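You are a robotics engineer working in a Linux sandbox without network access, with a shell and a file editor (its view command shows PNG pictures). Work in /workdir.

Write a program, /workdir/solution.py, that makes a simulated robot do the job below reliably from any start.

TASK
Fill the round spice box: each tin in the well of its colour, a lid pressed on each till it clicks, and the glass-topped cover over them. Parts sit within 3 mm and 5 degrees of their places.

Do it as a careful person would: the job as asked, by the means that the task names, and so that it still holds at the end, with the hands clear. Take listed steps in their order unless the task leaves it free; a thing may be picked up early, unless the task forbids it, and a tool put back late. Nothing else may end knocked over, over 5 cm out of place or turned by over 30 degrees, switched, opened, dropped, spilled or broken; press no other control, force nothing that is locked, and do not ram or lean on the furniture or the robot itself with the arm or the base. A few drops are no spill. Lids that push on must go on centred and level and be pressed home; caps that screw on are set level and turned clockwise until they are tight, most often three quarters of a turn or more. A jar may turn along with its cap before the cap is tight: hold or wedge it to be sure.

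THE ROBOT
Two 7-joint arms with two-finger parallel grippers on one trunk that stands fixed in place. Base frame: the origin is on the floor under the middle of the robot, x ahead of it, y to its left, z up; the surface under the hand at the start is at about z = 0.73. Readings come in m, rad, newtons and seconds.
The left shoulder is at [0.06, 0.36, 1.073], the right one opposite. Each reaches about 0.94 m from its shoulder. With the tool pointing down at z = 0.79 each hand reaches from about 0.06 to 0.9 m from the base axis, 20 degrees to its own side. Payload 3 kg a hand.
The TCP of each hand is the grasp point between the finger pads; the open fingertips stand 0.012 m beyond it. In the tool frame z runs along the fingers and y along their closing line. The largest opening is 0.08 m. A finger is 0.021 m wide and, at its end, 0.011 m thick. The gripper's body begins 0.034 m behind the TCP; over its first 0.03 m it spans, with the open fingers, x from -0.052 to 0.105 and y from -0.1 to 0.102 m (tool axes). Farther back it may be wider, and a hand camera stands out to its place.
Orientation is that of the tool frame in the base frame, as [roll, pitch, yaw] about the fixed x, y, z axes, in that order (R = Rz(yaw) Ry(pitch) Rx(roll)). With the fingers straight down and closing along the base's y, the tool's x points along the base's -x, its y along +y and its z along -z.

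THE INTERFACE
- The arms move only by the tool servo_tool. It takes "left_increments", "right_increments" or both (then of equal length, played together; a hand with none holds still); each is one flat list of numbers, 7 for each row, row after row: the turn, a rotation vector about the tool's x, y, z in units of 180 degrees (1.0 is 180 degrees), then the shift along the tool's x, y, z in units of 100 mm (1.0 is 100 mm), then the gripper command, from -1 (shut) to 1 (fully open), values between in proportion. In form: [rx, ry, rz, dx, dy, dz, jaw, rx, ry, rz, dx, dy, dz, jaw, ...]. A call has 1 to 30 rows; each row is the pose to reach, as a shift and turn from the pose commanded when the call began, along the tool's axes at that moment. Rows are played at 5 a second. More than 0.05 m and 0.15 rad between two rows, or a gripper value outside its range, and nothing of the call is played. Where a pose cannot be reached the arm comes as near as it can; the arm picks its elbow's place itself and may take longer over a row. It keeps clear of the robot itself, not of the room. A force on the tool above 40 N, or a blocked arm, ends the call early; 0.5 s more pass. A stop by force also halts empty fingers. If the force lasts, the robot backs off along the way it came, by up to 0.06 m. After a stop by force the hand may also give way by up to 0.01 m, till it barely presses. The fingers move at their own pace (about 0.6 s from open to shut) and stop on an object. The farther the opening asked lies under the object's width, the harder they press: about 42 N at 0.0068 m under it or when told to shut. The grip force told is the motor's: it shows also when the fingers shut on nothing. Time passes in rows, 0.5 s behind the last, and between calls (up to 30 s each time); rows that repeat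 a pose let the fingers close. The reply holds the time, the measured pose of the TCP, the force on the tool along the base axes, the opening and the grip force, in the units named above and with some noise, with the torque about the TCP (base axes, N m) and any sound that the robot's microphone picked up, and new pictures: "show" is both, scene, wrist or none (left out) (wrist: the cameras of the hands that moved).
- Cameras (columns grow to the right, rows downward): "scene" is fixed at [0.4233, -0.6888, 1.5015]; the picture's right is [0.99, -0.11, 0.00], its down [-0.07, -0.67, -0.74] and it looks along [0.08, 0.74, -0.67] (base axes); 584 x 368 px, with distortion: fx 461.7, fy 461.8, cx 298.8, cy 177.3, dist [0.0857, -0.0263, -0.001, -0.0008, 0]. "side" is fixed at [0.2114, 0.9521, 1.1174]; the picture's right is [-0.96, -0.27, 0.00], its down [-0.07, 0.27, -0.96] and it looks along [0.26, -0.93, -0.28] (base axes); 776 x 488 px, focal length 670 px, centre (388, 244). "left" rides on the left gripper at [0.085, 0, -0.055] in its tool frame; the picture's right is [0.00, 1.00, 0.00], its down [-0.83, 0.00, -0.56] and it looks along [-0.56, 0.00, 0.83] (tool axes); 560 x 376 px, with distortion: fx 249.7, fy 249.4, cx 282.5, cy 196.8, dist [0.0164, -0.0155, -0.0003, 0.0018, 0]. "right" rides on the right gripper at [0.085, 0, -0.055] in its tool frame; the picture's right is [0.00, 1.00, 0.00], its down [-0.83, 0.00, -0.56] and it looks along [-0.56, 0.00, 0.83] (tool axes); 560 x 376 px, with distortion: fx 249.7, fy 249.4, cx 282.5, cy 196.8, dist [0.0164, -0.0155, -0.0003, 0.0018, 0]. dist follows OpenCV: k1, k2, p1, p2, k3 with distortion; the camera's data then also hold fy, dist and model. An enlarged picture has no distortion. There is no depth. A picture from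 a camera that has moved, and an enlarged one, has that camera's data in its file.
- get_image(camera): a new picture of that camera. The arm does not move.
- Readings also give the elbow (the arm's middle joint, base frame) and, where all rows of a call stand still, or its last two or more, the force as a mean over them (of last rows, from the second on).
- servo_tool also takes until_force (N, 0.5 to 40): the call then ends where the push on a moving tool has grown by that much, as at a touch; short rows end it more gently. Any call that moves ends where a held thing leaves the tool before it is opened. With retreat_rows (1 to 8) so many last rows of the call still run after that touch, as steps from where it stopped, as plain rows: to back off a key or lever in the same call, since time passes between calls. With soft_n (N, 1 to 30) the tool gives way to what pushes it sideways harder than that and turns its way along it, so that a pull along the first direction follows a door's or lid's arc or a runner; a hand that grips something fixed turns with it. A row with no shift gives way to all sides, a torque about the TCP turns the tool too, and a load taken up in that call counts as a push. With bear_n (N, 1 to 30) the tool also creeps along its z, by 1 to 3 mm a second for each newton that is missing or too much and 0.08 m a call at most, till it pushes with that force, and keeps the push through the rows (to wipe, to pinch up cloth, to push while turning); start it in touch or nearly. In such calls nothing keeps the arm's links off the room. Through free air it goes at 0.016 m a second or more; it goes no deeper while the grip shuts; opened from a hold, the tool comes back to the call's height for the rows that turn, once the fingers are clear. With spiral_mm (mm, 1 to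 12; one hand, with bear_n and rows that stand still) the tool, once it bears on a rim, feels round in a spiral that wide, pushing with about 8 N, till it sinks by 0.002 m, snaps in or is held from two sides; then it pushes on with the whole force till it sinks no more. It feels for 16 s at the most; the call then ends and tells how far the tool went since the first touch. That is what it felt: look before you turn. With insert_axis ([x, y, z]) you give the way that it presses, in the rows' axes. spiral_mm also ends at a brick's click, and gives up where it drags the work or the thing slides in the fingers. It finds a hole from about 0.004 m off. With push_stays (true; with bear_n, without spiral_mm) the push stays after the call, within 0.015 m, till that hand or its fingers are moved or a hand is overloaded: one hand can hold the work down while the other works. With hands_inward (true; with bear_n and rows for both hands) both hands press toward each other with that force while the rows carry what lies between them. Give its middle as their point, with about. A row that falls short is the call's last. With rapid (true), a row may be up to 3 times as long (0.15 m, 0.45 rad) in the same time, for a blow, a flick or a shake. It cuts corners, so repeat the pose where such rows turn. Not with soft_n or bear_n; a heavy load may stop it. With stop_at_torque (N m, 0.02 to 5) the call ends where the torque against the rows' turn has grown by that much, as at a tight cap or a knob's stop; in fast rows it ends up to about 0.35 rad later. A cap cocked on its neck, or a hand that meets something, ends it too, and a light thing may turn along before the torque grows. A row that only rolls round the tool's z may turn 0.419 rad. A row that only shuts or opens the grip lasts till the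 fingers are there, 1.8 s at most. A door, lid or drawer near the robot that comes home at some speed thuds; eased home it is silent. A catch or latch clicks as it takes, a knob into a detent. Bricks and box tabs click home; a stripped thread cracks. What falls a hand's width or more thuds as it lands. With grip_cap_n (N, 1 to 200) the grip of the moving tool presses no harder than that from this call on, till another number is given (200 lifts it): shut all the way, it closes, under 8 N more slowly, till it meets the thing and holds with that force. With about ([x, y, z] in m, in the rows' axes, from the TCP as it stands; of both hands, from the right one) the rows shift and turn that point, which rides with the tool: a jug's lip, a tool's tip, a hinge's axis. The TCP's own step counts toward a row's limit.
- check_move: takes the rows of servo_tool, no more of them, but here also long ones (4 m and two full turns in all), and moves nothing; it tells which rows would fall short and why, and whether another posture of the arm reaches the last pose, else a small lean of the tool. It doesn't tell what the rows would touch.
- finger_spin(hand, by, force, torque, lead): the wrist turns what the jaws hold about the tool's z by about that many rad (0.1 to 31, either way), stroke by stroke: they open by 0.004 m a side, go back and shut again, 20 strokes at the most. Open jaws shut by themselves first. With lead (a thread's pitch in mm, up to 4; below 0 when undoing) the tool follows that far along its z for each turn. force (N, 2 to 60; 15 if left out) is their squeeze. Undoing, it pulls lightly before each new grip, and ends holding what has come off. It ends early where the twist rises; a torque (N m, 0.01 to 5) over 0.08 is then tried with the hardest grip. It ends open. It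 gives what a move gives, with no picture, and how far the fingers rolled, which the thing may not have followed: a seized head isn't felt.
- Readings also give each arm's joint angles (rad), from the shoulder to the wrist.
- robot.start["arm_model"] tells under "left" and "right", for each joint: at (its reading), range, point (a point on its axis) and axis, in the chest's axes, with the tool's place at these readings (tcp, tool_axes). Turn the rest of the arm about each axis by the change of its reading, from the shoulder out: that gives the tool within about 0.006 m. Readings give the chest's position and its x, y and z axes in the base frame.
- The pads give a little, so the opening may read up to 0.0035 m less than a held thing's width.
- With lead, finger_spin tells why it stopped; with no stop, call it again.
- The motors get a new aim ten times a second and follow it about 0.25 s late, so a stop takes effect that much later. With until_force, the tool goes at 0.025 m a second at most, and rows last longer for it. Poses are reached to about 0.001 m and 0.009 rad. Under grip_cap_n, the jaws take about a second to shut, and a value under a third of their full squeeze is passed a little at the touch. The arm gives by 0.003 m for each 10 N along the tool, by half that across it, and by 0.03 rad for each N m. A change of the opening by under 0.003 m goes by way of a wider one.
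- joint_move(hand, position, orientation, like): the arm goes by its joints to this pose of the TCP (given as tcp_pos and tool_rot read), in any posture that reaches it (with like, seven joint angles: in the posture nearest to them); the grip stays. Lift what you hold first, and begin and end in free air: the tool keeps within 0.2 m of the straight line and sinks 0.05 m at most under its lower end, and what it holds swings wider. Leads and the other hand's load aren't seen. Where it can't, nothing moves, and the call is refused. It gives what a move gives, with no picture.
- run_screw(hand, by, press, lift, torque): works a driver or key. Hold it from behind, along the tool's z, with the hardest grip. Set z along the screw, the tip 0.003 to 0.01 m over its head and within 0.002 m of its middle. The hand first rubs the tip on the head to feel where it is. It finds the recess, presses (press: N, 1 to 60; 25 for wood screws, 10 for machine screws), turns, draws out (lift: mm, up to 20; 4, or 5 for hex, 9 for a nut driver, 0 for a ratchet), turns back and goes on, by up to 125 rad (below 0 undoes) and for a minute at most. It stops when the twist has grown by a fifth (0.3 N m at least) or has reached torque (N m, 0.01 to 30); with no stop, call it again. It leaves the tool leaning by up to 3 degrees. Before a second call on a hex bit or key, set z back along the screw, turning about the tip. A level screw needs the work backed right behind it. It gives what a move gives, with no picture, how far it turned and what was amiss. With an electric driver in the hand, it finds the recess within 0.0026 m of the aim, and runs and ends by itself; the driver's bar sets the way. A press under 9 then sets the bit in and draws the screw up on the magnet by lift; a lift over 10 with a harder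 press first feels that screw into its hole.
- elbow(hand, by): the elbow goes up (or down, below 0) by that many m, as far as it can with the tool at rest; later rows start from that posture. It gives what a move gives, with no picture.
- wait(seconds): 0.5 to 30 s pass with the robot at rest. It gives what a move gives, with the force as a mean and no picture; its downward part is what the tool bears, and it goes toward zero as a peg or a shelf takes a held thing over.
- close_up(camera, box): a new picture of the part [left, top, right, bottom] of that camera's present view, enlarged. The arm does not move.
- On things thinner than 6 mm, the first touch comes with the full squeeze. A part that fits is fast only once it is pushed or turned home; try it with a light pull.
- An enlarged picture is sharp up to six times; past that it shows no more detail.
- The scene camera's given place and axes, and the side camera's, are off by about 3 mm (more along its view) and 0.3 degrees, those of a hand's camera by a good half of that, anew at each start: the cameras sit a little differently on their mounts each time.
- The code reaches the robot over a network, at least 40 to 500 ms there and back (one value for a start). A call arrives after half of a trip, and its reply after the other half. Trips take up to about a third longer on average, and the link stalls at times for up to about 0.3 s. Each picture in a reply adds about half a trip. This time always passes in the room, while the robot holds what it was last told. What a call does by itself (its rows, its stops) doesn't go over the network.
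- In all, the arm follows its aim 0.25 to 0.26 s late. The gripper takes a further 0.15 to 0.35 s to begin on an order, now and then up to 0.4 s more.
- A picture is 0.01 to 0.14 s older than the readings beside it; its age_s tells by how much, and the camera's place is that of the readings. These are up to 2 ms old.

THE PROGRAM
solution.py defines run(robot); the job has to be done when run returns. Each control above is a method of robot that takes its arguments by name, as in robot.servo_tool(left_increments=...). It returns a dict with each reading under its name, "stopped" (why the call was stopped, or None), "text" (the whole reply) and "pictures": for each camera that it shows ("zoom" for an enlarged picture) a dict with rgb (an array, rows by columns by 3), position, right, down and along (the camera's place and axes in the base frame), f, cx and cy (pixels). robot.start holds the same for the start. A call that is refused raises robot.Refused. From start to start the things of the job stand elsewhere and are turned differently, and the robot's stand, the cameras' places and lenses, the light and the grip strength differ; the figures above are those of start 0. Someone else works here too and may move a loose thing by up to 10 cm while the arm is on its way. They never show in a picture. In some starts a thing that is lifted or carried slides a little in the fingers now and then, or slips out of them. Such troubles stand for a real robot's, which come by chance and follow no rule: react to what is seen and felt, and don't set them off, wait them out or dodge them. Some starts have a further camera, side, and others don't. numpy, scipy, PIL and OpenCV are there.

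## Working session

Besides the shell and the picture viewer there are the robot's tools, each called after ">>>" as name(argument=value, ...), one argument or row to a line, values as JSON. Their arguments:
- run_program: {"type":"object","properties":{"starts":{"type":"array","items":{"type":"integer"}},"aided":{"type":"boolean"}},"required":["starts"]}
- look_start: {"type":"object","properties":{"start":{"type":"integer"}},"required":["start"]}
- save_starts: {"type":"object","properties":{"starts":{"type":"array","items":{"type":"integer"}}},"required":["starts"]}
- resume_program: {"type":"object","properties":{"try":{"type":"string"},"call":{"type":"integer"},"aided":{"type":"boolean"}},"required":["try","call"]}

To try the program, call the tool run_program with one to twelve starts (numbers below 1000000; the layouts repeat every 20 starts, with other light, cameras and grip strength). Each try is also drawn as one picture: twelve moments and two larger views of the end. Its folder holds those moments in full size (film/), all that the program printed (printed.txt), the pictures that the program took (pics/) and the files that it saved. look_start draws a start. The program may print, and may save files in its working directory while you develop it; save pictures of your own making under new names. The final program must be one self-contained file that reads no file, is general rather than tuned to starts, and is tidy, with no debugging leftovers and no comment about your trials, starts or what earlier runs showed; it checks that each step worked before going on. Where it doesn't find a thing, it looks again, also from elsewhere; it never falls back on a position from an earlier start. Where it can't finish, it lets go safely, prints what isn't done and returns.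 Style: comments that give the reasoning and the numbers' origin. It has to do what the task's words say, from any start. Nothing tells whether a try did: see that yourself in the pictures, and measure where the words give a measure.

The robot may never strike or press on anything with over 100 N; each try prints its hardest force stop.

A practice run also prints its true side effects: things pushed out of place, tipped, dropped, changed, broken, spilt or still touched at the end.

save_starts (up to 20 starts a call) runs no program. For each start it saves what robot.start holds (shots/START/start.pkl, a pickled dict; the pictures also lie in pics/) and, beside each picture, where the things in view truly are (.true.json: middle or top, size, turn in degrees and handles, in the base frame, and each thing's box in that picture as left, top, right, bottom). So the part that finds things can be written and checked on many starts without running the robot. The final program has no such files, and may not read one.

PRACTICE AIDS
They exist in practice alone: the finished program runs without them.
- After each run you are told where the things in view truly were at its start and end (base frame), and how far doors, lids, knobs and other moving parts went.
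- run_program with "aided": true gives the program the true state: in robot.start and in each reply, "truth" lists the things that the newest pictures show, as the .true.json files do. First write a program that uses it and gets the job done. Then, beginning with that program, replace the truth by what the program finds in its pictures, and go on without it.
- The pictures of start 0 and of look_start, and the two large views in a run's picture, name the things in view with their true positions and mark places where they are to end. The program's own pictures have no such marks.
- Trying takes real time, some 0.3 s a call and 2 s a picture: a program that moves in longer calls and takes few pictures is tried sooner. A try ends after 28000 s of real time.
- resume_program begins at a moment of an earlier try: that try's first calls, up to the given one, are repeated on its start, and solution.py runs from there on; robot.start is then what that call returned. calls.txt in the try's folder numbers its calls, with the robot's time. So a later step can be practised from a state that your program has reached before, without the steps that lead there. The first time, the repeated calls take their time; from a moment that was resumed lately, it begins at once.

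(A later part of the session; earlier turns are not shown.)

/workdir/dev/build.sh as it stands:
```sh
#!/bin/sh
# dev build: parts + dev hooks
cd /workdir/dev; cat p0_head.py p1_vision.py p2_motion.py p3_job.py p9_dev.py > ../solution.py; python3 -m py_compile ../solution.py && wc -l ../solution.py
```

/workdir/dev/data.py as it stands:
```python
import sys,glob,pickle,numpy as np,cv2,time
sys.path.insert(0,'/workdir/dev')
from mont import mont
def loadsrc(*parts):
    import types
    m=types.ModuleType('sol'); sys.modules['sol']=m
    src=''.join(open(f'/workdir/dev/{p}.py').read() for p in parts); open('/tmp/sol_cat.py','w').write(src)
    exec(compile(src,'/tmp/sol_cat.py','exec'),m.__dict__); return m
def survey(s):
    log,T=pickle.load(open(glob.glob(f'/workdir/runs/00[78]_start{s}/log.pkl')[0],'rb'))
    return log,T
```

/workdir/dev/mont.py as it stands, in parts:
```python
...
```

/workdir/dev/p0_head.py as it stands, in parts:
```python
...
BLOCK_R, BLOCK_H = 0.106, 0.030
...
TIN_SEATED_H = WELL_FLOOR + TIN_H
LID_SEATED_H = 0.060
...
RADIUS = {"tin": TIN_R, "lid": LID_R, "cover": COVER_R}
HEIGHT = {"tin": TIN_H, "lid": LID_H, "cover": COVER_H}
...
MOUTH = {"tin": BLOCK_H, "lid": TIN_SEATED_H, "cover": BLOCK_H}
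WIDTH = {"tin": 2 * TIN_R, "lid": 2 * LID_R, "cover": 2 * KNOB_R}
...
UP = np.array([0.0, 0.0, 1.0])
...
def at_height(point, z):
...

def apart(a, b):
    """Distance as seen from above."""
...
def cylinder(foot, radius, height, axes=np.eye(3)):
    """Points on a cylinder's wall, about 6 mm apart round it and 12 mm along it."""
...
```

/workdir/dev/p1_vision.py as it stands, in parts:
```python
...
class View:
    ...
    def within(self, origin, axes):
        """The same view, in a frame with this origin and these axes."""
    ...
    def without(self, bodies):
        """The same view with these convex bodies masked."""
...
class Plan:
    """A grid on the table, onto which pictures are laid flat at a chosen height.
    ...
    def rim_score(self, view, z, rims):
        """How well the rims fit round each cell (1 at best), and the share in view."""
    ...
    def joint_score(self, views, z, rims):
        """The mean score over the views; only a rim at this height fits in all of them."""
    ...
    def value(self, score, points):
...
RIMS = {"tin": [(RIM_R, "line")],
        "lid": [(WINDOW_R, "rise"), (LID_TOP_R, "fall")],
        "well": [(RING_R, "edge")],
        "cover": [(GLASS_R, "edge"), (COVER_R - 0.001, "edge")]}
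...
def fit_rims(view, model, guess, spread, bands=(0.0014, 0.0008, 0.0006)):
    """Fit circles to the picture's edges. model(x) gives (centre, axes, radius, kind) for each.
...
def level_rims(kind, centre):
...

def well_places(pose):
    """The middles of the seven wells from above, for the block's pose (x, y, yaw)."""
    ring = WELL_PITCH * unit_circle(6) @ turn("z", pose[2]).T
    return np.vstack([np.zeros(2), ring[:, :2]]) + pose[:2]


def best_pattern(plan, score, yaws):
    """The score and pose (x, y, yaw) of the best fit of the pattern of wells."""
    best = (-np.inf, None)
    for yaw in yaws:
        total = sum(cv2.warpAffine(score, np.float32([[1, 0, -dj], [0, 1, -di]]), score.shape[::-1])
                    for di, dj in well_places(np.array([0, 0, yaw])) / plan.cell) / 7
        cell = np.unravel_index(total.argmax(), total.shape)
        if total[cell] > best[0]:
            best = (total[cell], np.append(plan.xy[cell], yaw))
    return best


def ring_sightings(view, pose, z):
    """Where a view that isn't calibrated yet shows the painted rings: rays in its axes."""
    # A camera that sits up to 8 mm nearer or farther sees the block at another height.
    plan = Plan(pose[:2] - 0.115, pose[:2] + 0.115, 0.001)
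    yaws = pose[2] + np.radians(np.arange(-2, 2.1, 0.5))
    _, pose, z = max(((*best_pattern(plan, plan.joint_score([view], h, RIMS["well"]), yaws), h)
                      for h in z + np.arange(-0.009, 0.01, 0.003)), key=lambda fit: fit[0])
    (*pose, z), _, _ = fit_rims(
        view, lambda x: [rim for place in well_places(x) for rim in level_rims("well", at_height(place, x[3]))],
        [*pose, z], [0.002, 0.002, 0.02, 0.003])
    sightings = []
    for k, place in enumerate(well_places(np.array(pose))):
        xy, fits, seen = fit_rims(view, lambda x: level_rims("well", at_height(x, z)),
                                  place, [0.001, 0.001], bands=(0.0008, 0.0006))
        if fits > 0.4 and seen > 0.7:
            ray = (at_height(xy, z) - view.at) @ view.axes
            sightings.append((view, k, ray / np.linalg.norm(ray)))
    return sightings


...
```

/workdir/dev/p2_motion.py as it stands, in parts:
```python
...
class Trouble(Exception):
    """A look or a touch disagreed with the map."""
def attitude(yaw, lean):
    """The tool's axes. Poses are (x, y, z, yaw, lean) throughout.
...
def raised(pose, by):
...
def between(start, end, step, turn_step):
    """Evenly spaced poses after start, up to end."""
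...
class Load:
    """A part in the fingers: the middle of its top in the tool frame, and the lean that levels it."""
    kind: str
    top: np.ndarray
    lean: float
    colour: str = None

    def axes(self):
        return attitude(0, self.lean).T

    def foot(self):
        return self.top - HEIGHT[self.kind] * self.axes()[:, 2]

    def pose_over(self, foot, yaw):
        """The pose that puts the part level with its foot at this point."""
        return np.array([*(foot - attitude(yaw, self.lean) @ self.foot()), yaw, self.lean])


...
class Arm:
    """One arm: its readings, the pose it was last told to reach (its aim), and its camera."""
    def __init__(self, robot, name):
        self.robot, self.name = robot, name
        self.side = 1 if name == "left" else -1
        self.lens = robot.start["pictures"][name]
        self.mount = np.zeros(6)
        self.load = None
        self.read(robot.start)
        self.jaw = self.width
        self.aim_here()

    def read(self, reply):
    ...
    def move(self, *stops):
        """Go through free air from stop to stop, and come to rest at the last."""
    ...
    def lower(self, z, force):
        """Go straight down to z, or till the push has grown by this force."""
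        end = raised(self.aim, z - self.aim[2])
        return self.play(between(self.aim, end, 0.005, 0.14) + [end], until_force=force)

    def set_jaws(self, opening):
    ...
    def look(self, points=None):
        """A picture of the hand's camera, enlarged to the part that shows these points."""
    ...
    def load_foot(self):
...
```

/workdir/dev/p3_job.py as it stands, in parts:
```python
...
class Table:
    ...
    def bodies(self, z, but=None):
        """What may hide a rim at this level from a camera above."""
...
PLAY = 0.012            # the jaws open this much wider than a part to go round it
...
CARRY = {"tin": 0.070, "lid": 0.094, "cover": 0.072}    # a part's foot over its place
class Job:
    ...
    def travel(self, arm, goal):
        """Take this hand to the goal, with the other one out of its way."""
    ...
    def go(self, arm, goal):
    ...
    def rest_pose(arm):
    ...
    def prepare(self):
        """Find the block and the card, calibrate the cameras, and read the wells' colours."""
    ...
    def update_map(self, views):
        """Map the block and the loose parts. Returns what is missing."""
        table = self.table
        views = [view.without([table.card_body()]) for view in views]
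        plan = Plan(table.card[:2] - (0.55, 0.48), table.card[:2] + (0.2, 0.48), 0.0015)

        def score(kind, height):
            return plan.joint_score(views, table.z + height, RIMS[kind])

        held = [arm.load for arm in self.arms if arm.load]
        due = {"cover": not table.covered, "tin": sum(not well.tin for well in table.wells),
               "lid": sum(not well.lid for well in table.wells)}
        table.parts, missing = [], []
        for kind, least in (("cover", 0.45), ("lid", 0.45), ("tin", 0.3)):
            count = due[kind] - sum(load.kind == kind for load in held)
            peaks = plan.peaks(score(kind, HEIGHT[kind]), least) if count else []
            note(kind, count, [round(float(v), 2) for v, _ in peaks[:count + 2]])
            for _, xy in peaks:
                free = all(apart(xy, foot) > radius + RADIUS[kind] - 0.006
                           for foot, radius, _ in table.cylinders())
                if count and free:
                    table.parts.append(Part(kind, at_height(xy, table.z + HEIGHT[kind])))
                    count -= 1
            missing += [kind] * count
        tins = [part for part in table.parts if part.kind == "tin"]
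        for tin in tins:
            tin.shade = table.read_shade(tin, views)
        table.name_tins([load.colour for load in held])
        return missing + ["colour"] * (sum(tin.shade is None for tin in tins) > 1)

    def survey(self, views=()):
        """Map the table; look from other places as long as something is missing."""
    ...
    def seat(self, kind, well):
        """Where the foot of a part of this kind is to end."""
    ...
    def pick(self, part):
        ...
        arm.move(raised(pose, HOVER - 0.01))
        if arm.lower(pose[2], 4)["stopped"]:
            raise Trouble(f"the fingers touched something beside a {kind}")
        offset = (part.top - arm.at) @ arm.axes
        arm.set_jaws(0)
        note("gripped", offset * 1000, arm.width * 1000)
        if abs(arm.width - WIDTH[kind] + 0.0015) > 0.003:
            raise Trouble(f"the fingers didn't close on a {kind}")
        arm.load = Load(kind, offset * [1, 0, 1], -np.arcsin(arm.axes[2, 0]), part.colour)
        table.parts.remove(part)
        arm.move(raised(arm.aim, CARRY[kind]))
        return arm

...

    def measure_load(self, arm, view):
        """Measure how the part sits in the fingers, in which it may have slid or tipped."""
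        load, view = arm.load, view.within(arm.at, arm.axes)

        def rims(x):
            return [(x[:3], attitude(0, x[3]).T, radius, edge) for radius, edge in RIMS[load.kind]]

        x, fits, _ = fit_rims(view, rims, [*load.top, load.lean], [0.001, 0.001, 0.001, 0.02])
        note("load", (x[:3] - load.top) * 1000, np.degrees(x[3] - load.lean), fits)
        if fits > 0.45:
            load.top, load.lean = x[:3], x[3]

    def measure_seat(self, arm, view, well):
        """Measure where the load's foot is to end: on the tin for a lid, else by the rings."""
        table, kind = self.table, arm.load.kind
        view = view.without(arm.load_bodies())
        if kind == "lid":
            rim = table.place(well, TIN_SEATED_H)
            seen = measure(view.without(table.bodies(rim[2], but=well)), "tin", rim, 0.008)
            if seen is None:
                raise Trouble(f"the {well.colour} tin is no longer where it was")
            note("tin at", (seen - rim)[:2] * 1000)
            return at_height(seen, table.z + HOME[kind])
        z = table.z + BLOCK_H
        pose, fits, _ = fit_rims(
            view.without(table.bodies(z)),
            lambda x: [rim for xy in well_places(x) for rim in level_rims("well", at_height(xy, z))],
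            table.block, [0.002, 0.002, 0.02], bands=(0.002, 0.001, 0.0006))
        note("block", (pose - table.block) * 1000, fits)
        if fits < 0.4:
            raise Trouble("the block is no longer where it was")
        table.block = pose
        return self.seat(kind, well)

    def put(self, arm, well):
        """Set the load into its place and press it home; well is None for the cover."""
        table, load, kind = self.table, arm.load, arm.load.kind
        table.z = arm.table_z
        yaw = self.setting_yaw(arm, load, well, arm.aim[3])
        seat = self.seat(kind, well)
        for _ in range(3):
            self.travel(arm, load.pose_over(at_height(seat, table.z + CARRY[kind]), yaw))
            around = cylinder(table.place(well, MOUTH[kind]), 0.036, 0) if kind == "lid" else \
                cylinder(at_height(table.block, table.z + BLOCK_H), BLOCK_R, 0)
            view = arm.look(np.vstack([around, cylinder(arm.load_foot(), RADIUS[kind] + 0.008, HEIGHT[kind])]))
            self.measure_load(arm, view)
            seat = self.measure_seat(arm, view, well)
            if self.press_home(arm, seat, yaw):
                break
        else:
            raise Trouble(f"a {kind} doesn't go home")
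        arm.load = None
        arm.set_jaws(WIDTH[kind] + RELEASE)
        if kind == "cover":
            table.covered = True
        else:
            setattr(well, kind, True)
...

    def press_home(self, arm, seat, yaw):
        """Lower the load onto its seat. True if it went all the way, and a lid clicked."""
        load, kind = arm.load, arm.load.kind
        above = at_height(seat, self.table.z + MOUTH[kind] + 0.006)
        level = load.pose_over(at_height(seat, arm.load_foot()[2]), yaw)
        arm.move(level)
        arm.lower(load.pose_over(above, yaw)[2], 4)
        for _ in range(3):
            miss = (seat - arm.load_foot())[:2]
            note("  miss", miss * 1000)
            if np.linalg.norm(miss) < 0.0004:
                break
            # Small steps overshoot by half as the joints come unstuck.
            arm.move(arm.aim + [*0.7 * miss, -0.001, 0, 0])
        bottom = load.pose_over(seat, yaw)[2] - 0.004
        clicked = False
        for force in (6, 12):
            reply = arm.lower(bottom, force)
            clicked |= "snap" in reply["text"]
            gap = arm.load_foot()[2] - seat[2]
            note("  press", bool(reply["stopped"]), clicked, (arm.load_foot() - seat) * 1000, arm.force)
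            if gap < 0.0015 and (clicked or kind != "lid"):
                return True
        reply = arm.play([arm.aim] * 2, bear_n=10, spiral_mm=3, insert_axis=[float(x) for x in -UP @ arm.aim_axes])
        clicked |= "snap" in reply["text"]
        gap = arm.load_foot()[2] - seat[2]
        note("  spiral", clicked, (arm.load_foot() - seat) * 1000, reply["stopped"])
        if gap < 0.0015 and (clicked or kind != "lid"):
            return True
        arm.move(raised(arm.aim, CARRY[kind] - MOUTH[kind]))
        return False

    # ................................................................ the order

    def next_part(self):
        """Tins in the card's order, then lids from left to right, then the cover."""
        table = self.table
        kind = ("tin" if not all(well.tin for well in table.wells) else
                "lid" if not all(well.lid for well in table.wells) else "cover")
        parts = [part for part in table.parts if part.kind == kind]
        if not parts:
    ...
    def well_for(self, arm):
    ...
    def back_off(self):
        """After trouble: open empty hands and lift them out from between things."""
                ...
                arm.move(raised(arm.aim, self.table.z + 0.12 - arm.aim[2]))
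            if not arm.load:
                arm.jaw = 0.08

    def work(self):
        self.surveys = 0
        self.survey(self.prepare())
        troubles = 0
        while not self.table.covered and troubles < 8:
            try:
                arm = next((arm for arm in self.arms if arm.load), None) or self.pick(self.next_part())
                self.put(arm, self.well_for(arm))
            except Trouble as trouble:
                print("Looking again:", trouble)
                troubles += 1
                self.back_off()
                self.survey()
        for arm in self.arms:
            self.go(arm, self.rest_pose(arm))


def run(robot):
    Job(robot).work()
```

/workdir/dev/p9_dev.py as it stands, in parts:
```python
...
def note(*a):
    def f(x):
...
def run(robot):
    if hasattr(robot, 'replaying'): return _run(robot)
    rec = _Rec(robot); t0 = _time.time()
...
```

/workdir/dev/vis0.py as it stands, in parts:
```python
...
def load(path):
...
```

View /workdir/runs/009_start41/film.png

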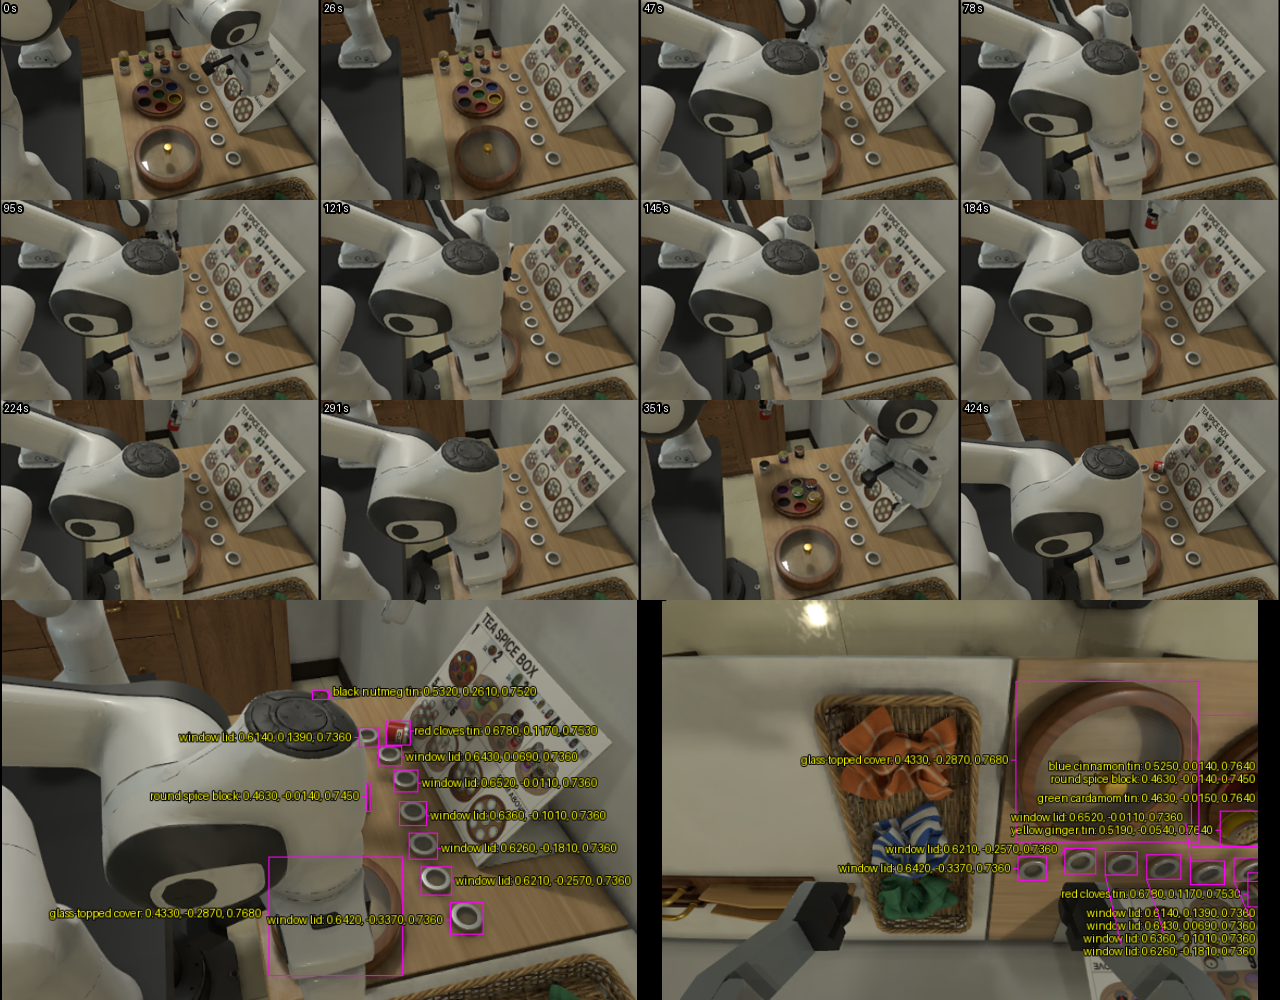

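```bash
cd /workdir/dev; cat > replay.py <<'E'
from data import *
def loadlog(d):
    L=pickle.load(open(glob.glob(f'/workdir/runs/{d}*/log.pkl')[0],'rb'))
    return L
def full(r):
    r=dict(r); r['pictures']={k:dict(p,rgb=cv2.imdecode(p['rgb'],1)) for k,p in r['pictures'].items()}; return r
class End(Exception): pass
class Replay:
    replaying=True
    class Refused(Exception): pass
    def __init__(s,d,stop=10**9):
        s.L=loadlog(d); s.i=0; s.start=full(s.L[0][2]); s.stop=stop
    def __getattr__(s,n):
        def call(**kw):
            s.i+=1
            if s.i>=len(s.L) or s.i>s.stop: raise End('end')
            if s.L[s.i][0]!=n: raise End(f'diverged at {s.i}: {n} vs {s.L[s.i][0]}')
            return full(s.L[s.i][2])
        return call
E
cat > t8.py <<'E'
from replay import *
S=loadsrc('p0_head','p1_vision','p2_motion','p3_job','p9_dev')
R=Replay('009_start41',125)
print(R.L[3][2].keys(), R.L[3][2]['text'][:60])
op=S.Arm.play
def play(self,poses,**o):
    a=self.aim.copy(); r=op(self,poses,**o)
    if R.i>40: print('   ',R.i,len(poses),'d',((poses[-1]-a)[:3]*1000).round(1),'e',((self.at-poses[-1][:3])*1000).round(2),'rot',(S.Rotation.from_matrix(self.axes@S.attitude(*poses[-1][3:]).T).as_rotvec()*1000).round(1),o.get('until_force',''),'STOP' if r['stopped'] else '')
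    return r
S.Arm.play=play; S.note=lambda *a:None
try: S.run(R)
except End as e: print(e)
E
python3 t8.py | head -62
```

```text
Traceback (most recent call last):
  File "/workdir/dev/t8.py", line 3, in <module>
    R=Replay('009_start41',125)
  File "/workdir/dev/replay.py", line 12, in __init__
    s.L=loadlog(d); s.i=0; s.start=full(s.L[0][2]); s.stop=stop
        ~~~~~~~^^^
  File "/workdir/dev/replay.py", line 3, in loadlog
    L=pickle.load(open(glob.glob(f'/workdir/runs/{d}*/log.pkl')[0],'rb'))
                       ~~~~~~~~~~~~~~~~~~~~~~~~~~~~~~~~~~~~~~~~^^^
IndexError: list index out of range
```

```bash
cd /workdir/dev; python3 - <<'E'
s=open('p9_dev.py').read()
s=s.replace("if hasattr(robot, 'replaying'):","if type(robot).__name__ == 'Replay':")
open('p9_dev.py','w').write(s)

s=open('p1_vision.py').read()
s=s.replace('''def well_places(pose):''','''def measure_held(view, kind, top, lean):
    """How a part sits in the fingers: its top and its levelling lean, or None.

    The view is in the tool frame. A part that has slid can only have gone along
    the pads and turned about the closing line, so these are searched.
    """
    def rims(x):
        return [(x[:3], attitude(0, x[3]).T, radius, edge) for radius, edge in RIMS[kind]]

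    def fit(guess):
        return fit_rims(view, rims, guess, [0.001, 0.001, 0.001, 0.02])[:2]

    x, fits = fit([*top, lean])
    if fits < 0.75:
        border = RIMS[kind][-1][0] + 0.004
        plan, guesses = Plan((-border - 0.012, -border), (border + 0.012, border), 0.0008), []
        for tip, sink in itertools.product(np.arange(-0.4, 0.41, 0.05), np.arange(-0.006, 0.017, 0.002)):
            axes = attitude(0, lean + tip).T
            score = plan.joint_score([view.within(top, axes)], -sink, RIMS[kind])
            score[(abs(plan.xy) > (0.012, 0.0015)).any(2)] = 0
            cell = np.unravel_index(score.argmax(), score.shape)
            guesses.append((score[cell], *(top + axes @ [*plan.xy[cell], -sink]), lean + tip))
        x, fits = max([(x, fits)] + [fit(guess[1:]) for guess in sorted(guesses)[-5:]], key=lambda f: f[1])
    note("load", (x[:3] - top) * 1000, np.degrees(x[3] - lean), fits)
    return (x[:3], x[3]) if fits > 0.45 else None


def well_places(pose):''')
s=s.replace('''def ring_sightings(''','''def measure_block(view, pose, z):
    """The block's pose by its painted rings, within about 2 cm and 10 degrees of this one, or None."""
    plan = Plan(pose[:2] - 0.12, pose[:2] + 0.12, 0.001)
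    score, _ = plan.rim_score(view, z, RIMS["well"])
    _, pose = best_pattern(plan, score, pose[2] + np.radians(np.arange(-10, 10.1, 1)))
    pose, fits, seen = fit_rims(view, lambda x: block_rims(x, z), pose, [0.002, 0.002, 0.02])
    note("block fits", fits, seen)
    return pose if fits > 0.4 and seen > 0.08 else None


def ring_sightings(''')
s=s.replace('''def best_pattern(''','''def block_rims(pose, z):
    return [rim for place in well_places(pose) for rim in level_rims("well", at_height(place, z))]


def best_pattern(''')
s=s.replace('''    (*pose, z), _, _ = fit_rims(
        view, lambda x: [rim for place in well_places(x) for rim in level_rims("well", at_height(place, x[3]))],
        [*pose, z], [0.002, 0.002, 0.02, 0.003])''','''    (*pose, z), _, _ = fit_rims(view, lambda x: block_rims(x, x[3]),
                                [*pose, z], [0.002, 0.002, 0.02, 0.003])''')
open('p1_vision.py','w').write(s)

s=open('p2_motion.py').read()
s=s.replace('''    colour: str = None

    def axes''','''    colour: str
    origin: np.ndarray      # the pose at which it was taken

    def axes''')
open('p2_motion.py','w').write(s)

s=open('p3_job.py').read()
a=s.index('    def measure_load('); b=s.index('    def measure_seat(')
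s=s[:a]+'''    def measure_load(self, arm, view):
        """Measure how the part sits in the fingers, in which it may have slid or tipped."""
        load = arm.load
        seen = measure_held(view.within(arm.at, arm.axes), load.kind, load.top, load.lean)
        if seen:
            load.top, load.lean = seen

'''+s[b:]
a=s.index('        pose, fits, _ = fit_rims('); b=s.index('        table.block = pose')
s=s[:a]+'''        pose = measure_block(view.without(table.bodies(z)), table.block, z)
        if pose is None or apart(pose, table.block) > 0.02:
            raise Trouble("the block is no longer where it was")
        note("block", (pose - table.block) * 1000)
'''+s[b:]
a=s.index('    def press_home('); b=s.index('    # ................................................................ the order')
s=s[:a]+'''    def press_home(self, arm, seat, yaw):
        """Lower the load onto its seat. True if it went all the way, and a lid clicked."""
        load, kind = arm.load, arm.load.kind
        mouth = self.table.z + MOUTH[kind]
        arm.move(load.pose_over(at_height(seat, arm.load_foot()[2]), yaw))
        # Friction keeps the arm a little off its aim, by the same amount as long as it goes
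        # on downward. So the aim is corrected on the way, by the miss of the stage before.
        for height in (arm.load_foot()[2] - 0.012, mouth + 0.005):
            if arm.lower(load.pose_over(at_height(seat, height), yaw)[2], 5)["stopped"]:
                break
            miss = (seat - arm.load_foot())[:2]
            note("  miss", miss * 1000)
            arm.trim = 0.8 * miss
        clicked = False
        for force in (12, 12, 20):
            reply = arm.lower(load.pose_over(seat, yaw)[2] - 0.008, force)
            clicked |= "snap" in reply["text"]
            note("  press", bool(reply["stopped"]), clicked, (arm.load_foot() - seat) * 1000, arm.force)
            if abs(arm.load_foot()[2] - seat[2]) > 0.0015:
                self.measure_load(arm, arm.look(self.around_load(arm)))
            if abs(arm.load_foot()[2] - seat[2]) < 0.0015 and (clicked or kind != "lid"):
                return True
        arm.move(raised(arm.aim, self.table.z + CARRY[kind] - arm.load_foot()[2]))
        return False

    @staticmethod
    def around_load(arm):
        kind = arm.load.kind
        return cylinder(arm.load_foot(), RADIUS[kind] + 0.008, HEIGHT[kind])

    def put_back(self, arm):
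        """Stand the load where it was taken, so that the hand is free to look round."""
        load = arm.load
        foot = at_height(load.origin, self.table.z)
        self.travel(arm, load.pose_over(foot + CARRY[load.kind] * UP, load.origin[3]))
        arm.lower(load.pose_over(foot, load.origin[3])[2] - 0.004, 4)
        self.measure_load(arm, arm.look(self.around_load(arm)))
        if arm.load_foot()[2] < foot[2] + 0.003:
            arm.load = None
            arm.set_jaws(WIDTH[load.kind] + PLAY)
        arm.move(raised(arm.aim, CARRY[load.kind]))

'''+s[b:]
s=s.replace("view = arm.look(np.vstack([around, cylinder(arm.load_foot(), RADIUS[kind] + 0.008, HEIGHT[kind])]))","view = arm.look(np.vstack([around, self.around_load(arm)]))")
s=s.replace("-np.arcsin(arm.axes[2, 0]), part.colour)","-np.arcsin(arm.axes[2, 0]), part.colour, pose)")
s=s.replace('''            if not arm.load:
                arm.jaw = 0.08
''','''            if arm.load:
                self.put_back(arm)
            if not arm.load:
                arm.jaw = 0.08
''')
s=s.replace('''        held = [arm.load for arm in self.arms if arm.load]
''','''        def seated(kind, height):
            return table_plan.value(score(kind, height), well_places(table.block))

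        # The wells show by their rings when empty, else by the tins or lids in them.
        scores = [score("well", BLOCK_H), score("tin", TIN_SEATED_H), score("lid", LID_SEATED_H)]
        yaws = table.block[2] + np.radians(np.arange(-30, 30, 1))
        best, table.block = best_pattern(plan, np.max(scores, axis=0), yaws)
        note("block", best, table.block * 1000)
        for kind, sc in zip("wtl", scores):
            note(" ", kind, plan.value(sc, well_places(table.block)))
        held = [arm.load for arm in self.arms if arm.load]
''').replace('''        def seated(kind, height):
            return table_plan.value(score(kind, height), well_places(table.block))

''','')
a=s.index('    def work(self)'); b=s.index('def run(robot)')
s=s[:a]+'''    def work(self):
        self.surveys = 0
        self.survey(self.prepare())
        troubles, mapped = 0, True
        while not self.table.covered and troubles < 8:
            try:
                if not mapped:
                    self.back_off()
                    self.survey()
                    mapped = True
                arm = next((arm for arm in self.arms if arm.load), None) or self.pick(self.next_part())
                self.put(arm, self.well_for(arm))
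            except Trouble as trouble:
                note("TROUBLE", trouble)
                troubles, mapped = troubles + 1, False
        for arm in self.arms:
            self.go(arm, self.rest_pose(arm))


'''+s[b:]
open('p3_job.py','w').write(s)

s=open('p2_motion.py').read()
s=s.replace('''        end = raised(self.aim, z - self.aim[2])
''','''        end = raised(self.aim, z - self.aim[2]) + [*self.trim, 0, 0, 0]
        start, self.trim = at_aim(self.aim, end), np.zeros(2)
''').replace("between(self.aim, end, 0.005, 0.14) + [end], until_force","between(start, end, 0.005, 0.14) + [end], until_force")
s=s.replace("at_aim(self.aim, end)","raised(end, self.aim[2] - z)")
s=s.replace("        self.load = None\n        self.read","        self.load = None\n        self.trim = np.zeros(2)\n        self.read")
open('p2_motion.py','w').write(s)
E
./build.sh
```

```text
1215 ../solution.py
```

>>> run_program(
  starts=[41,42,48],
)

```text
start 41: the program ran to its end; ended at 822 s after 408 calls; force stops 0; side effects: sp cover is still touched; picture: runs/010_start41/film.png
truly, at the start (base frame, m): round spice block middle [0.465, -0.014, 0.745], turned -94.0 degrees; green cardamom tin middle [0.456, 0.15, 0.752], turned -125.0 degrees; red cloves tin middle [0.61, 0.242, 0.752], turned 26.0 degrees; yellow ginger tin middle [0.364, 0.264, 0.752], turned -171.0 degrees; blue cinnamon tin middle [0.532, 0.153, 0.752], turned -75.0 degrees; white pepper tin middle [0.358, 0.186, 0.752], turned -53.0 degrees; purple fennel tin middle [0.453, 0.241, 0.752], turned -66.0 degrees; black nutmeg tin middle [0.532, 0.261, 0.752], turned 52.0 degrees; glass-topped cover middle [0.433, -0.287, 0.768], turned -113.0 degrees; window lid middle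 [0.616, 0.145, 0.736], turned -98.0 degrees; window lid middle [0.645, 0.07, 0.736], turned 168.0 degrees; window lid middle [0.652, -0.011, 0.736], turned 77.0 degrees; window lid middle [0.636, -0.101, 0.736], turned 79.0 degrees; window lid middle [0.626, -0.181, 0.736], turned 95.0 degrees; window lid middle [0.621, -0.257, 0.736], turned 99.0 degrees; window lid middle [0.642, -0.337, 0.736], turned 40.0 degrees
truly, at the end (base frame, m): round spice block middle [0.466, -0.015, 0.745], turned -94.0 degrees; green cardamom tin middle [0.465, -0.016, 0.764], turned -118.0 degrees; red cloves tin middle [0.461, -0.082, 0.764], turned 63.0 degrees; yellow ginger tin middle [0.522, -0.054, 0.764], turned 130.0 degrees; blue cinnamon tin middle [0.527, 0.014, 0.764], turned -75.0 degrees; white pepper tin middle [0.47, 0.052, 0.764], turned -56.0 degrees; purple fennel tin middle [0.41, 0.023, 0.764], turned -105.0 degrees; black nutmeg tin middle [0.405, -0.044, 0.764], turned 51.0 degrees; glass-topped cover middle [0.358, -0.469, 0.995], turned -114.0 degrees; window lid middle [0.465, -0.016, 0.784], turned -74.0 degrees; window lid middle [0.47, 0.052, 0.784], turned 127.0 degrees; window lid middle [0.41, 0.023, 0.784], turned 47.0 degrees; window lid middle [0.527, 0.014, 0.784], turned 47.0 degrees; window lid middle [0.405, -0.044, 0.784], turned 153.0 degrees; window lid middle [0.522, -0.054, 0.784], turned 59.0 degrees; window lid middle [0.461, -0.082, 0.784], turned 66.0 degrees
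62 0.68
458 tin at [0.36 -1.23]
469   miss [0.68 -1.29]
471   miss [0.58 -0.09]
473   press True True [-0.22 0.05 0.53] [-0.80 -0.90 2.10]
475 grip lid None [0.620 -0.258] right [0.000 0.000] 12.09
478 seen [0.62 -0.60]
484 gripped [0.19 -0.73 4.58] 48.90
488 load [-0.51 -1.58 -0.79] -0.36 0.61
488 tin at [-1.05 -2.49]
500   miss [1.73 -1.32]
502   miss [0.13 0.18]
503   press True True [0.15 0.19 0.09] [-1.40 -1.30 0.30]
506 grip lid None [0.641 -0.339] right [0.000 0.000] 14.00
509 seen [0.64 -0.22]
514 gripped [-0.60 0.50 5.18] 48.90
519 load [0.18 -1.88 -0.53] 0.56 0.73
519 tin at [-0.16 -1.06]
531   miss [1.77 -1.51]
532   miss [-0.03 -0.11]
534   press True True [0.33 -0.09 0.85] [0.00 -0.90 1.60]
537 grip cover None [0.433 -0.289] right [0.000 0.000] 50.00
539 TROUBLE a cover is no longer where it was seen
561 block 0.96 [465.50 -16.00 449.04]
561   w [0.43 0.48 0.49 0.50 0.50 0.33 0.49]
561   t [0.88 0.85 0.86 0.84 0.88 0.86 0.82]
561   l [0.98 0.97 0.98 0.97 0.96 0.97 0.93]
561 cover 1 [0.64]
561 lid 0 []
561 tin 0 []
561 grip cover None [0.433 -0.291] right [0.000 0.000] 50.00
578 TROUBLE a cover is no longer where it was seen
586 TROUBLE the left arm fell short
606 block 0.96 [465.50 -16.00 449.04]
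606   w [0.41 0.45 0.38 0.46 0.52 0.45 0.44]
606   t [0.90 0.83 0.90 0.89 0.88 0.87 0.83]
606   l [0.97 0.97 0.97 0.97 0.96 0.96 0.95]
606 cover 1 [0.66]
606 lid 0 []
606 tin 0 []
606 grip cover None [0.433 -0.289] right [0.000 0.000] 50.00
625 seen [1.34 0.68]
630 gripped [1.39 0.59 25.87] 26.80
634 load [-0.39 -0.55 -0.51] 0.55 0.54
634 block fits 0.23 0.25
634 TROUBLE the block is no longer where it was
671 load [0.79 -0.77 -1.42] -0.02 0.64
725 block 0.96 [465.50 -16.00 449.04]
725   w [0.37 0.41 0.47 0.52 0.55 0.37 0.43]
725   t [0.84 0.83 0.85 0.85 0.87 0.84 0.79]
725   l [0.98 0.97 0.96 0.97 0.96 0.96 0.94]
725 cover 1 [0.67]
725 lid 0 []
725 tin 0 []
725 grip cover None [0.434 -0.291] right [0.000 0.000] 50.00
741 TROUBLE a cover is no longer where it was seen
763 block 0.97 [465.50 -16.00 449.04]
763   w [0.49 0.54 0.53 0.60 0.51 0.35 0.41]
763   t [0.87 0.84 0.83 0.83 0.85 0.86 0.86]
763   l [0.98 0.97 0.97 0.97 0.94 0.96 0.96]
763 cover 1 [0.69]
763 lid 0 []
763 tin 0 []
763 grip cover None [0.434 -0.291] right [0.000 0.000] 50.00
777 seen [1.31 1.65]
782 gripped [1.86 -0.47 24.38] 27.30
786 load [-0.89 -0.97 -0.77] 0.63 0.58
786 block fits 0.26 0.24
786 TROUBLE the block is no longer where it was
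calls 409 pictures 106 real 1218s cpu 351s

start 42: the program ran to its end; ended at 536 s after 287 calls; force stops 0; side effects: none; picture: runs/010_start42/film.png
truly, at the start (base frame, m): round spice block middle [0.451, 0.079, 0.745], turned -93.0 degrees; green cardamom tin middle [0.458, 0.245, 0.752], turned -120.0 degrees; red cloves tin middle [0.73, 0.364, 0.752], turned 63.0 degrees; yellow ginger tin middle [0.361, 0.35, 0.752], turned -131.0 degrees; blue cinnamon tin middle [0.544, 0.24, 0.752], turned -74.0 degrees; white pepper tin middle [0.377, 0.256, 0.752], turned -88.0 degrees; purple fennel tin middle [0.459, 0.331, 0.752], turned 169.0 degrees; black nutmeg tin middle [0.572, 0.313, 0.752], turned 102.0 degrees; glass-topped cover middle [0.469, -0.157, 0.768], turned -89.0 degrees; window lid middle [0.626, 0.239, 0.736], turned 75.0 degrees; window lid middle [0.618, 0.16, 0.736], turned 104.0 degrees; window lid middle [0.621, 0.078, 0.736], turned 89.0 degrees; window lid middle [0.63, 0.007, 0.736], turned 90.0 degrees; window lid middle [0.626, -0.082, 0.736], turned 92.0 degrees; window lid middle [0.628, -0.204, 0.736], turned 97.0 degrees; window lid middle [0.733, -0.229, 0.736], turned 136.0 degrees
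truly, at the end (base frame, m): round spice block middle [0.413, 0.104, 0.745], turned -94.0 degrees; green cardamom tin middle [0.413, 0.104, 0.764], turned -123.0 degrees; red cloves tin middle [0.409, 0.036, 0.764], turned 71.0 degrees; yellow ginger tin middle [0.469, 0.067, 0.764], turned -167.0 degrees; blue cinnamon tin middle [0.473, 0.134, 0.764], turned -77.0 degrees; white pepper tin middle [0.418, 0.172, 0.764], turned -108.0 degrees; purple fennel tin middle [0.355, 0.142, 0.764], turned 129.0 degrees; black nutmeg tin middle [0.352, 0.073, 0.764], turned 102.0 degrees; glass-topped cover middle [0.469, -0.157, 0.768], turned -89.0 degrees; window lid middle [0.413, 0.104, 0.784], turned 101.0 degrees; window lid middle [0.418, 0.172, 0.784], turned 64.0 degrees; window lid middle [0.621, 0.078, 0.736], turned 89.0 degrees; window lid middle [0.63, 0.007, 0.736], turned 90.0 degrees; window lid middle [0.626, -0.082, 0.736], turned 92.0 degrees; window lid middle [0.628, -0.204, 0.736], turned 97.0 degrees; window lid middle [0.733, -0.229, 0.736], turned 136.0 degrees
[-0.80 -2.80 -3.96] 44.40
312 load [-0.01 0.53 0.09] -0.25 0.96
312 block fits 0.63 0.41
312 block [-1.32 0.46 2.42]
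315   miss [-2.38 -0.91]
317   miss [-0.38 -0.21]
319   press True False [-0.72 -0.19 0.20] [-1.20 -0.30 0.50]
322 grip tin purple [0.461 0.332] left [0.000 0.000] 32.42
325 seen [-2.23 -0.10]
325 shade purple [-0.04 0.18 0.18]
330 gripped [0.03 -0.71 -5.16] 44.40
334 load [0.88 0.69 0.18] -0.56 1.00
334 block fits 0.59 0.30
334 block [-0.20 -0.00 -0.80]
337   miss [-2.32 -1.86]
339   miss [-0.32 0.14]
341   press True False [0.42 -0.04 16.14] [-1.10 -0.60 0.10]
341 load [-0.44 -0.21 -0.41] 0.36 0.95
343   press True False [-0.62 -0.45 0.64] [-0.10 0.80 1.10]
345 grip tin white [0.379 0.255] left [-15.00 0.00] 8.21
347 seen [-1.28 0.77]
347 shade white [-0.09 0.14 0.20]
353 gripped [2.59 -0.33 -5.06] 44.30
356 load [0.69 0.41 0.27] -0.39 0.95
356 block fits 0.66 0.36
356 block [-0.49 -0.02 -1.56]
360   miss [-2.19 -0.98]
362   miss [-0.59 -0.68]
364   press True False [0.46 0.04 -0.25] [-0.30 0.50 1.70]
367 grip lid None [0.628 0.239] left [0.000 0.000] 10.69
369 seen [-1.34 0.52]
375 gripped [1.33 -0.49 2.84] 48.50
380 load [0.20 0.53 -0.66] -0.27 0.64
380 tin at [-0.41 -0.85]
393   miss [-3.06 -1.40]
394   miss [0.54 -0.20]
396   press True True [0.85 0.61 0.47] [-0.60 -0.80 1.20]
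399 grip lid None [0.620 0.159] left [0.000 0.000] 12.00
401 TROUBLE the left arm fell short
424 block 0.80 [414.50 104.00 462.11]
424   w [0.52 0.57 0.57 0.63 0.60 0.47 0.56]
424   t [0.93 0.80 0.83 0.78 0.82 0.74 0.63]
424   l [0.98 0.34 0.42 0.45 0.38 0.44 0.10]
424 cover 1 [0.66]
424 lid 6 [0.97, 0.96, 0.96, 0.96, 0.95, 0.95]
424 tin 0 []
424 grip lid None [0.620 0.159] left [0.000 0.000] 12.00
447 TROUBLE the left arm fell short
470 block 0.78 [414.50 104.00 462.11]
470   w [0.46 0.56 0.55 0.56 0.63 0.48 0.57]
470   t [0.94 0.74 0.83 0.71 0.80 0.72 0.63]
470   l [0.99 0.32 0.37 0.31 0.29 0.40 0.18]
470 cover 1 [0.68]
470 lid 6 [0.97, 0.94, 0.94, 0.93, 0.93, 0.9]
470 tin 0 []
470 grip lid None [0.620 0.159] left [0.000 0.000] 12.00
494 seen [-1.63 1.05]
500 gripped [1.53 -0.24 4.54] 48.60
504 load [1.05 0.92 -0.36] -0.14 0.78
504 tin at [-1.86 1.22]
507   miss [-0.99 -1.77]
508   miss [-0.29 0.03]
510   press True True [0.39 -0.53 0.37] [-1.10 0.90 1.50]
513 grip lid None [0.622 0.077] right [-30.00 0.00] 10.17
520 TROUBLE the right arm fell short
528 TROUBLE the left arm fell short
532 TROUBLE the left arm fell short
calls 288 pictures 75 real 668s cpu 133s

start 48: the program ran to its end; ended at 736 s after 401 calls; force stops 0; side effects: none; picture: runs/010_start48/film.png
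truly, at the start (base frame, m): round spice block middle [0.56, -0.054, 0.745], turned -89.0 degrees; green cardamom tin middle [0.685, 0.206, 0.752], turned 177.0 degrees; red cloves tin middle [0.761, 0.201, 0.752], turned 51.0 degrees; yellow ginger tin middle [0.453, 0.206, 0.752], turned -154.0 degrees; blue cinnamon tin middle [0.637, 0.1, 0.752], turned -90.0 degrees; white pepper tin middle [0.417, 0.105, 0.752], turned -9.0 degrees; purple fennel tin middle [0.608, 0.215, 0.752], turned 168.0 degrees; black nutmeg tin middle [0.534, 0.112, 0.752], turned -147.0 degrees; glass-topped cover middle [0.554, -0.29, 0.768], turned -93.0 degrees; window lid middle [0.724, 0.123, 0.736], turned -89.0 degrees; window lid middle [0.742, 0.031, 0.736], turned 96.0 degrees; window lid middle [0.73, -0.056, 0.736], turned 84.0 degrees; window lid middle [0.71, -0.132, 0.736], turned 86.0 degrees; window lid middle [0.733, -0.23, 0.736], turned 118.0 degrees; window lid middle [0.719, -0.374, 0.736], turned -120.0 degrees; window lid middle [0.847, -0.358, 0.736], turned 164.0 degrees
truly, at the end (base frame, m): round spice block middle [0.56, -0.054, 0.745], turned -89.0 degrees; green cardamom tin middle [0.561, -0.054, 0.764], turned 177.0 degrees; red cloves tin middle [0.561, -0.122, 0.764], turned 51.0 degrees; yellow ginger tin middle [0.62, -0.087, 0.764], turned 171.0 degrees; blue cinnamon tin middle [0.619, -0.019, 0.764], turned -90.0 degrees; white pepper tin middle [0.559, 0.014, 0.764], turned -8.0 degrees; purple fennel tin middle [0.501, -0.021, 0.764], turned 168.0 degrees; black nutmeg tin middle [0.502, -0.089, 0.764], turned -148.0 degrees; glass-topped cover middle [0.554, -0.29, 0.768], turned -93.0 degrees; window lid middle [0.561, -0.054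, 0.784], turned -119.0 degrees; window lid middle [0.559, 0.014, 0.784], turned 63.0 degrees; window lid middle [0.619, -0.019, 0.784], turned 58.0 degrees; window lid middle [0.501, -0.021, 0.784], turned 107.0 degrees; window lid middle [0.62, -0.087, 0.784], turned 88.0 degrees; window lid middle [0.561, -0.122, 0.784], turned -85.0 degrees; window lid middle [0.502, -0.089, 0.784], turned -171.0 degrees
55]
436   miss [-0.78 -0.65]
438   press True True [0.88 0.15 -0.39] [-0.10 0.00 1.30]
441 grip lid None [0.847 -0.357] right [60.00 11.46] 9.19
444 seen [0.37 -2.25]
450 gripped [1.43 -0.71 3.69] 48.60
456 load [0.40 -0.31 0.05] 0.21 0.80
456 tin at [0.04 -1.23]
459   miss [-1.73 -1.72]
461   miss [-1.13 -0.42]
463   press True True [-0.34 -0.89 -0.02] [-0.30 -1.40 1.10]
466 grip lid None [0.719 -0.373] right [0.000 0.000] 12.85
469 seen [-0.17 -1.77]
475 gripped [0.89 0.25 5.69] 49.70
480 load [0.81 -0.84 -0.90] 0.12 0.71
480 tin at [-1.70 -0.74]
492   miss [-1.24 -0.54]
494   miss [-0.84 -0.44]
496   press True True [0.64 -0.16 -0.51] [0.10 0.20 0.10]
499 grip cover None [0.556 -0.291] right [0.000 0.000] 50.00
501 TROUBLE a cover is no longer where it was seen
526 block 0.95 [561.50 -53.50 541.13]
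526   w [0.48 0.42 0.44 0.59 0.53 0.37 0.48]
526   t [0.93 0.89 0.88 0.93 0.92 0.91 0.90]
526   l [0.98 0.92 0.94 0.96 0.98 0.95 0.87]
526 cover 1 [0.7]
526 lid 0 []
526 tin 0 []
526 grip cover None [0.556 -0.291] right [0.000 0.000] 50.00
543 TROUBLE a cover is no longer where it was seen
569 block 0.96 [561.50 -53.50 541.13]
569   w [0.49 0.53 0.55 0.53 0.52 0.36 0.54]
569   t [0.93 0.90 0.90 0.91 0.92 0.90 0.90]
569   l [0.98 0.96 0.97 0.96 0.98 0.97 0.93]
569 cover 1 [0.68]
569 lid 0 []
569 tin 0 []
569 grip cover None [0.556 -0.291] right [0.000 0.000] 50.00
587 TROUBLE a cover is no longer where it was seen
613 block 0.97 [561.50 -53.50 541.13]
613   w [0.50 0.52 0.46 0.55 0.59 0.45 0.46]
613   t [0.93 0.90 0.88 0.88 0.92 0.88 0.89]
613   l [0.98 0.97 0.97 0.99 0.99 0.96 0.92]
613 cover 1 [0.67]
613 lid 0 []
613 tin 0 []
613 grip cover None [0.554 -0.291] right [0.000 0.000] 50.00
632 TROUBLE a cover is no longer where it was seen
659 block 0.96 [561.50 -53.50 541.13]
659   w [0.47 0.49 0.40 0.52 0.55 0.47 0.50]
659   t [0.92 0.88 0.88 0.88 0.91 0.90 0.89]
659   l [0.98 0.94 0.97 0.99 0.98 0.96 0.90]
659 cover 1 [0.7]
659 lid 0 []
659 tin 0 []
659 grip cover None [0.556 -0.291] right [0.000 0.000] 50.00
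678 TROUBLE a cover is no longer where it was seen
704 block 0.96 [561.50 -53.50 541.13]
704   w [0.43 0.44 0.50 0.56 0.56 0.39 0.44]
704   t [0.92 0.88 0.89 0.92 0.93 0.91 0.89]
704   l [0.98 0.95 0.96 0.96 0.98 0.96 0.89]
704 cover 1 [0.7]
704 lid 0 []
704 tin 0 []
704 grip cover None [0.556 -0.291] right [0.000 0.000] 50.00
722 TROUBLE a cover is no longer where it was seen
731 TROUBLE the left arm fell short
calls 402 pictures 101 real 971s cpu 193s
```

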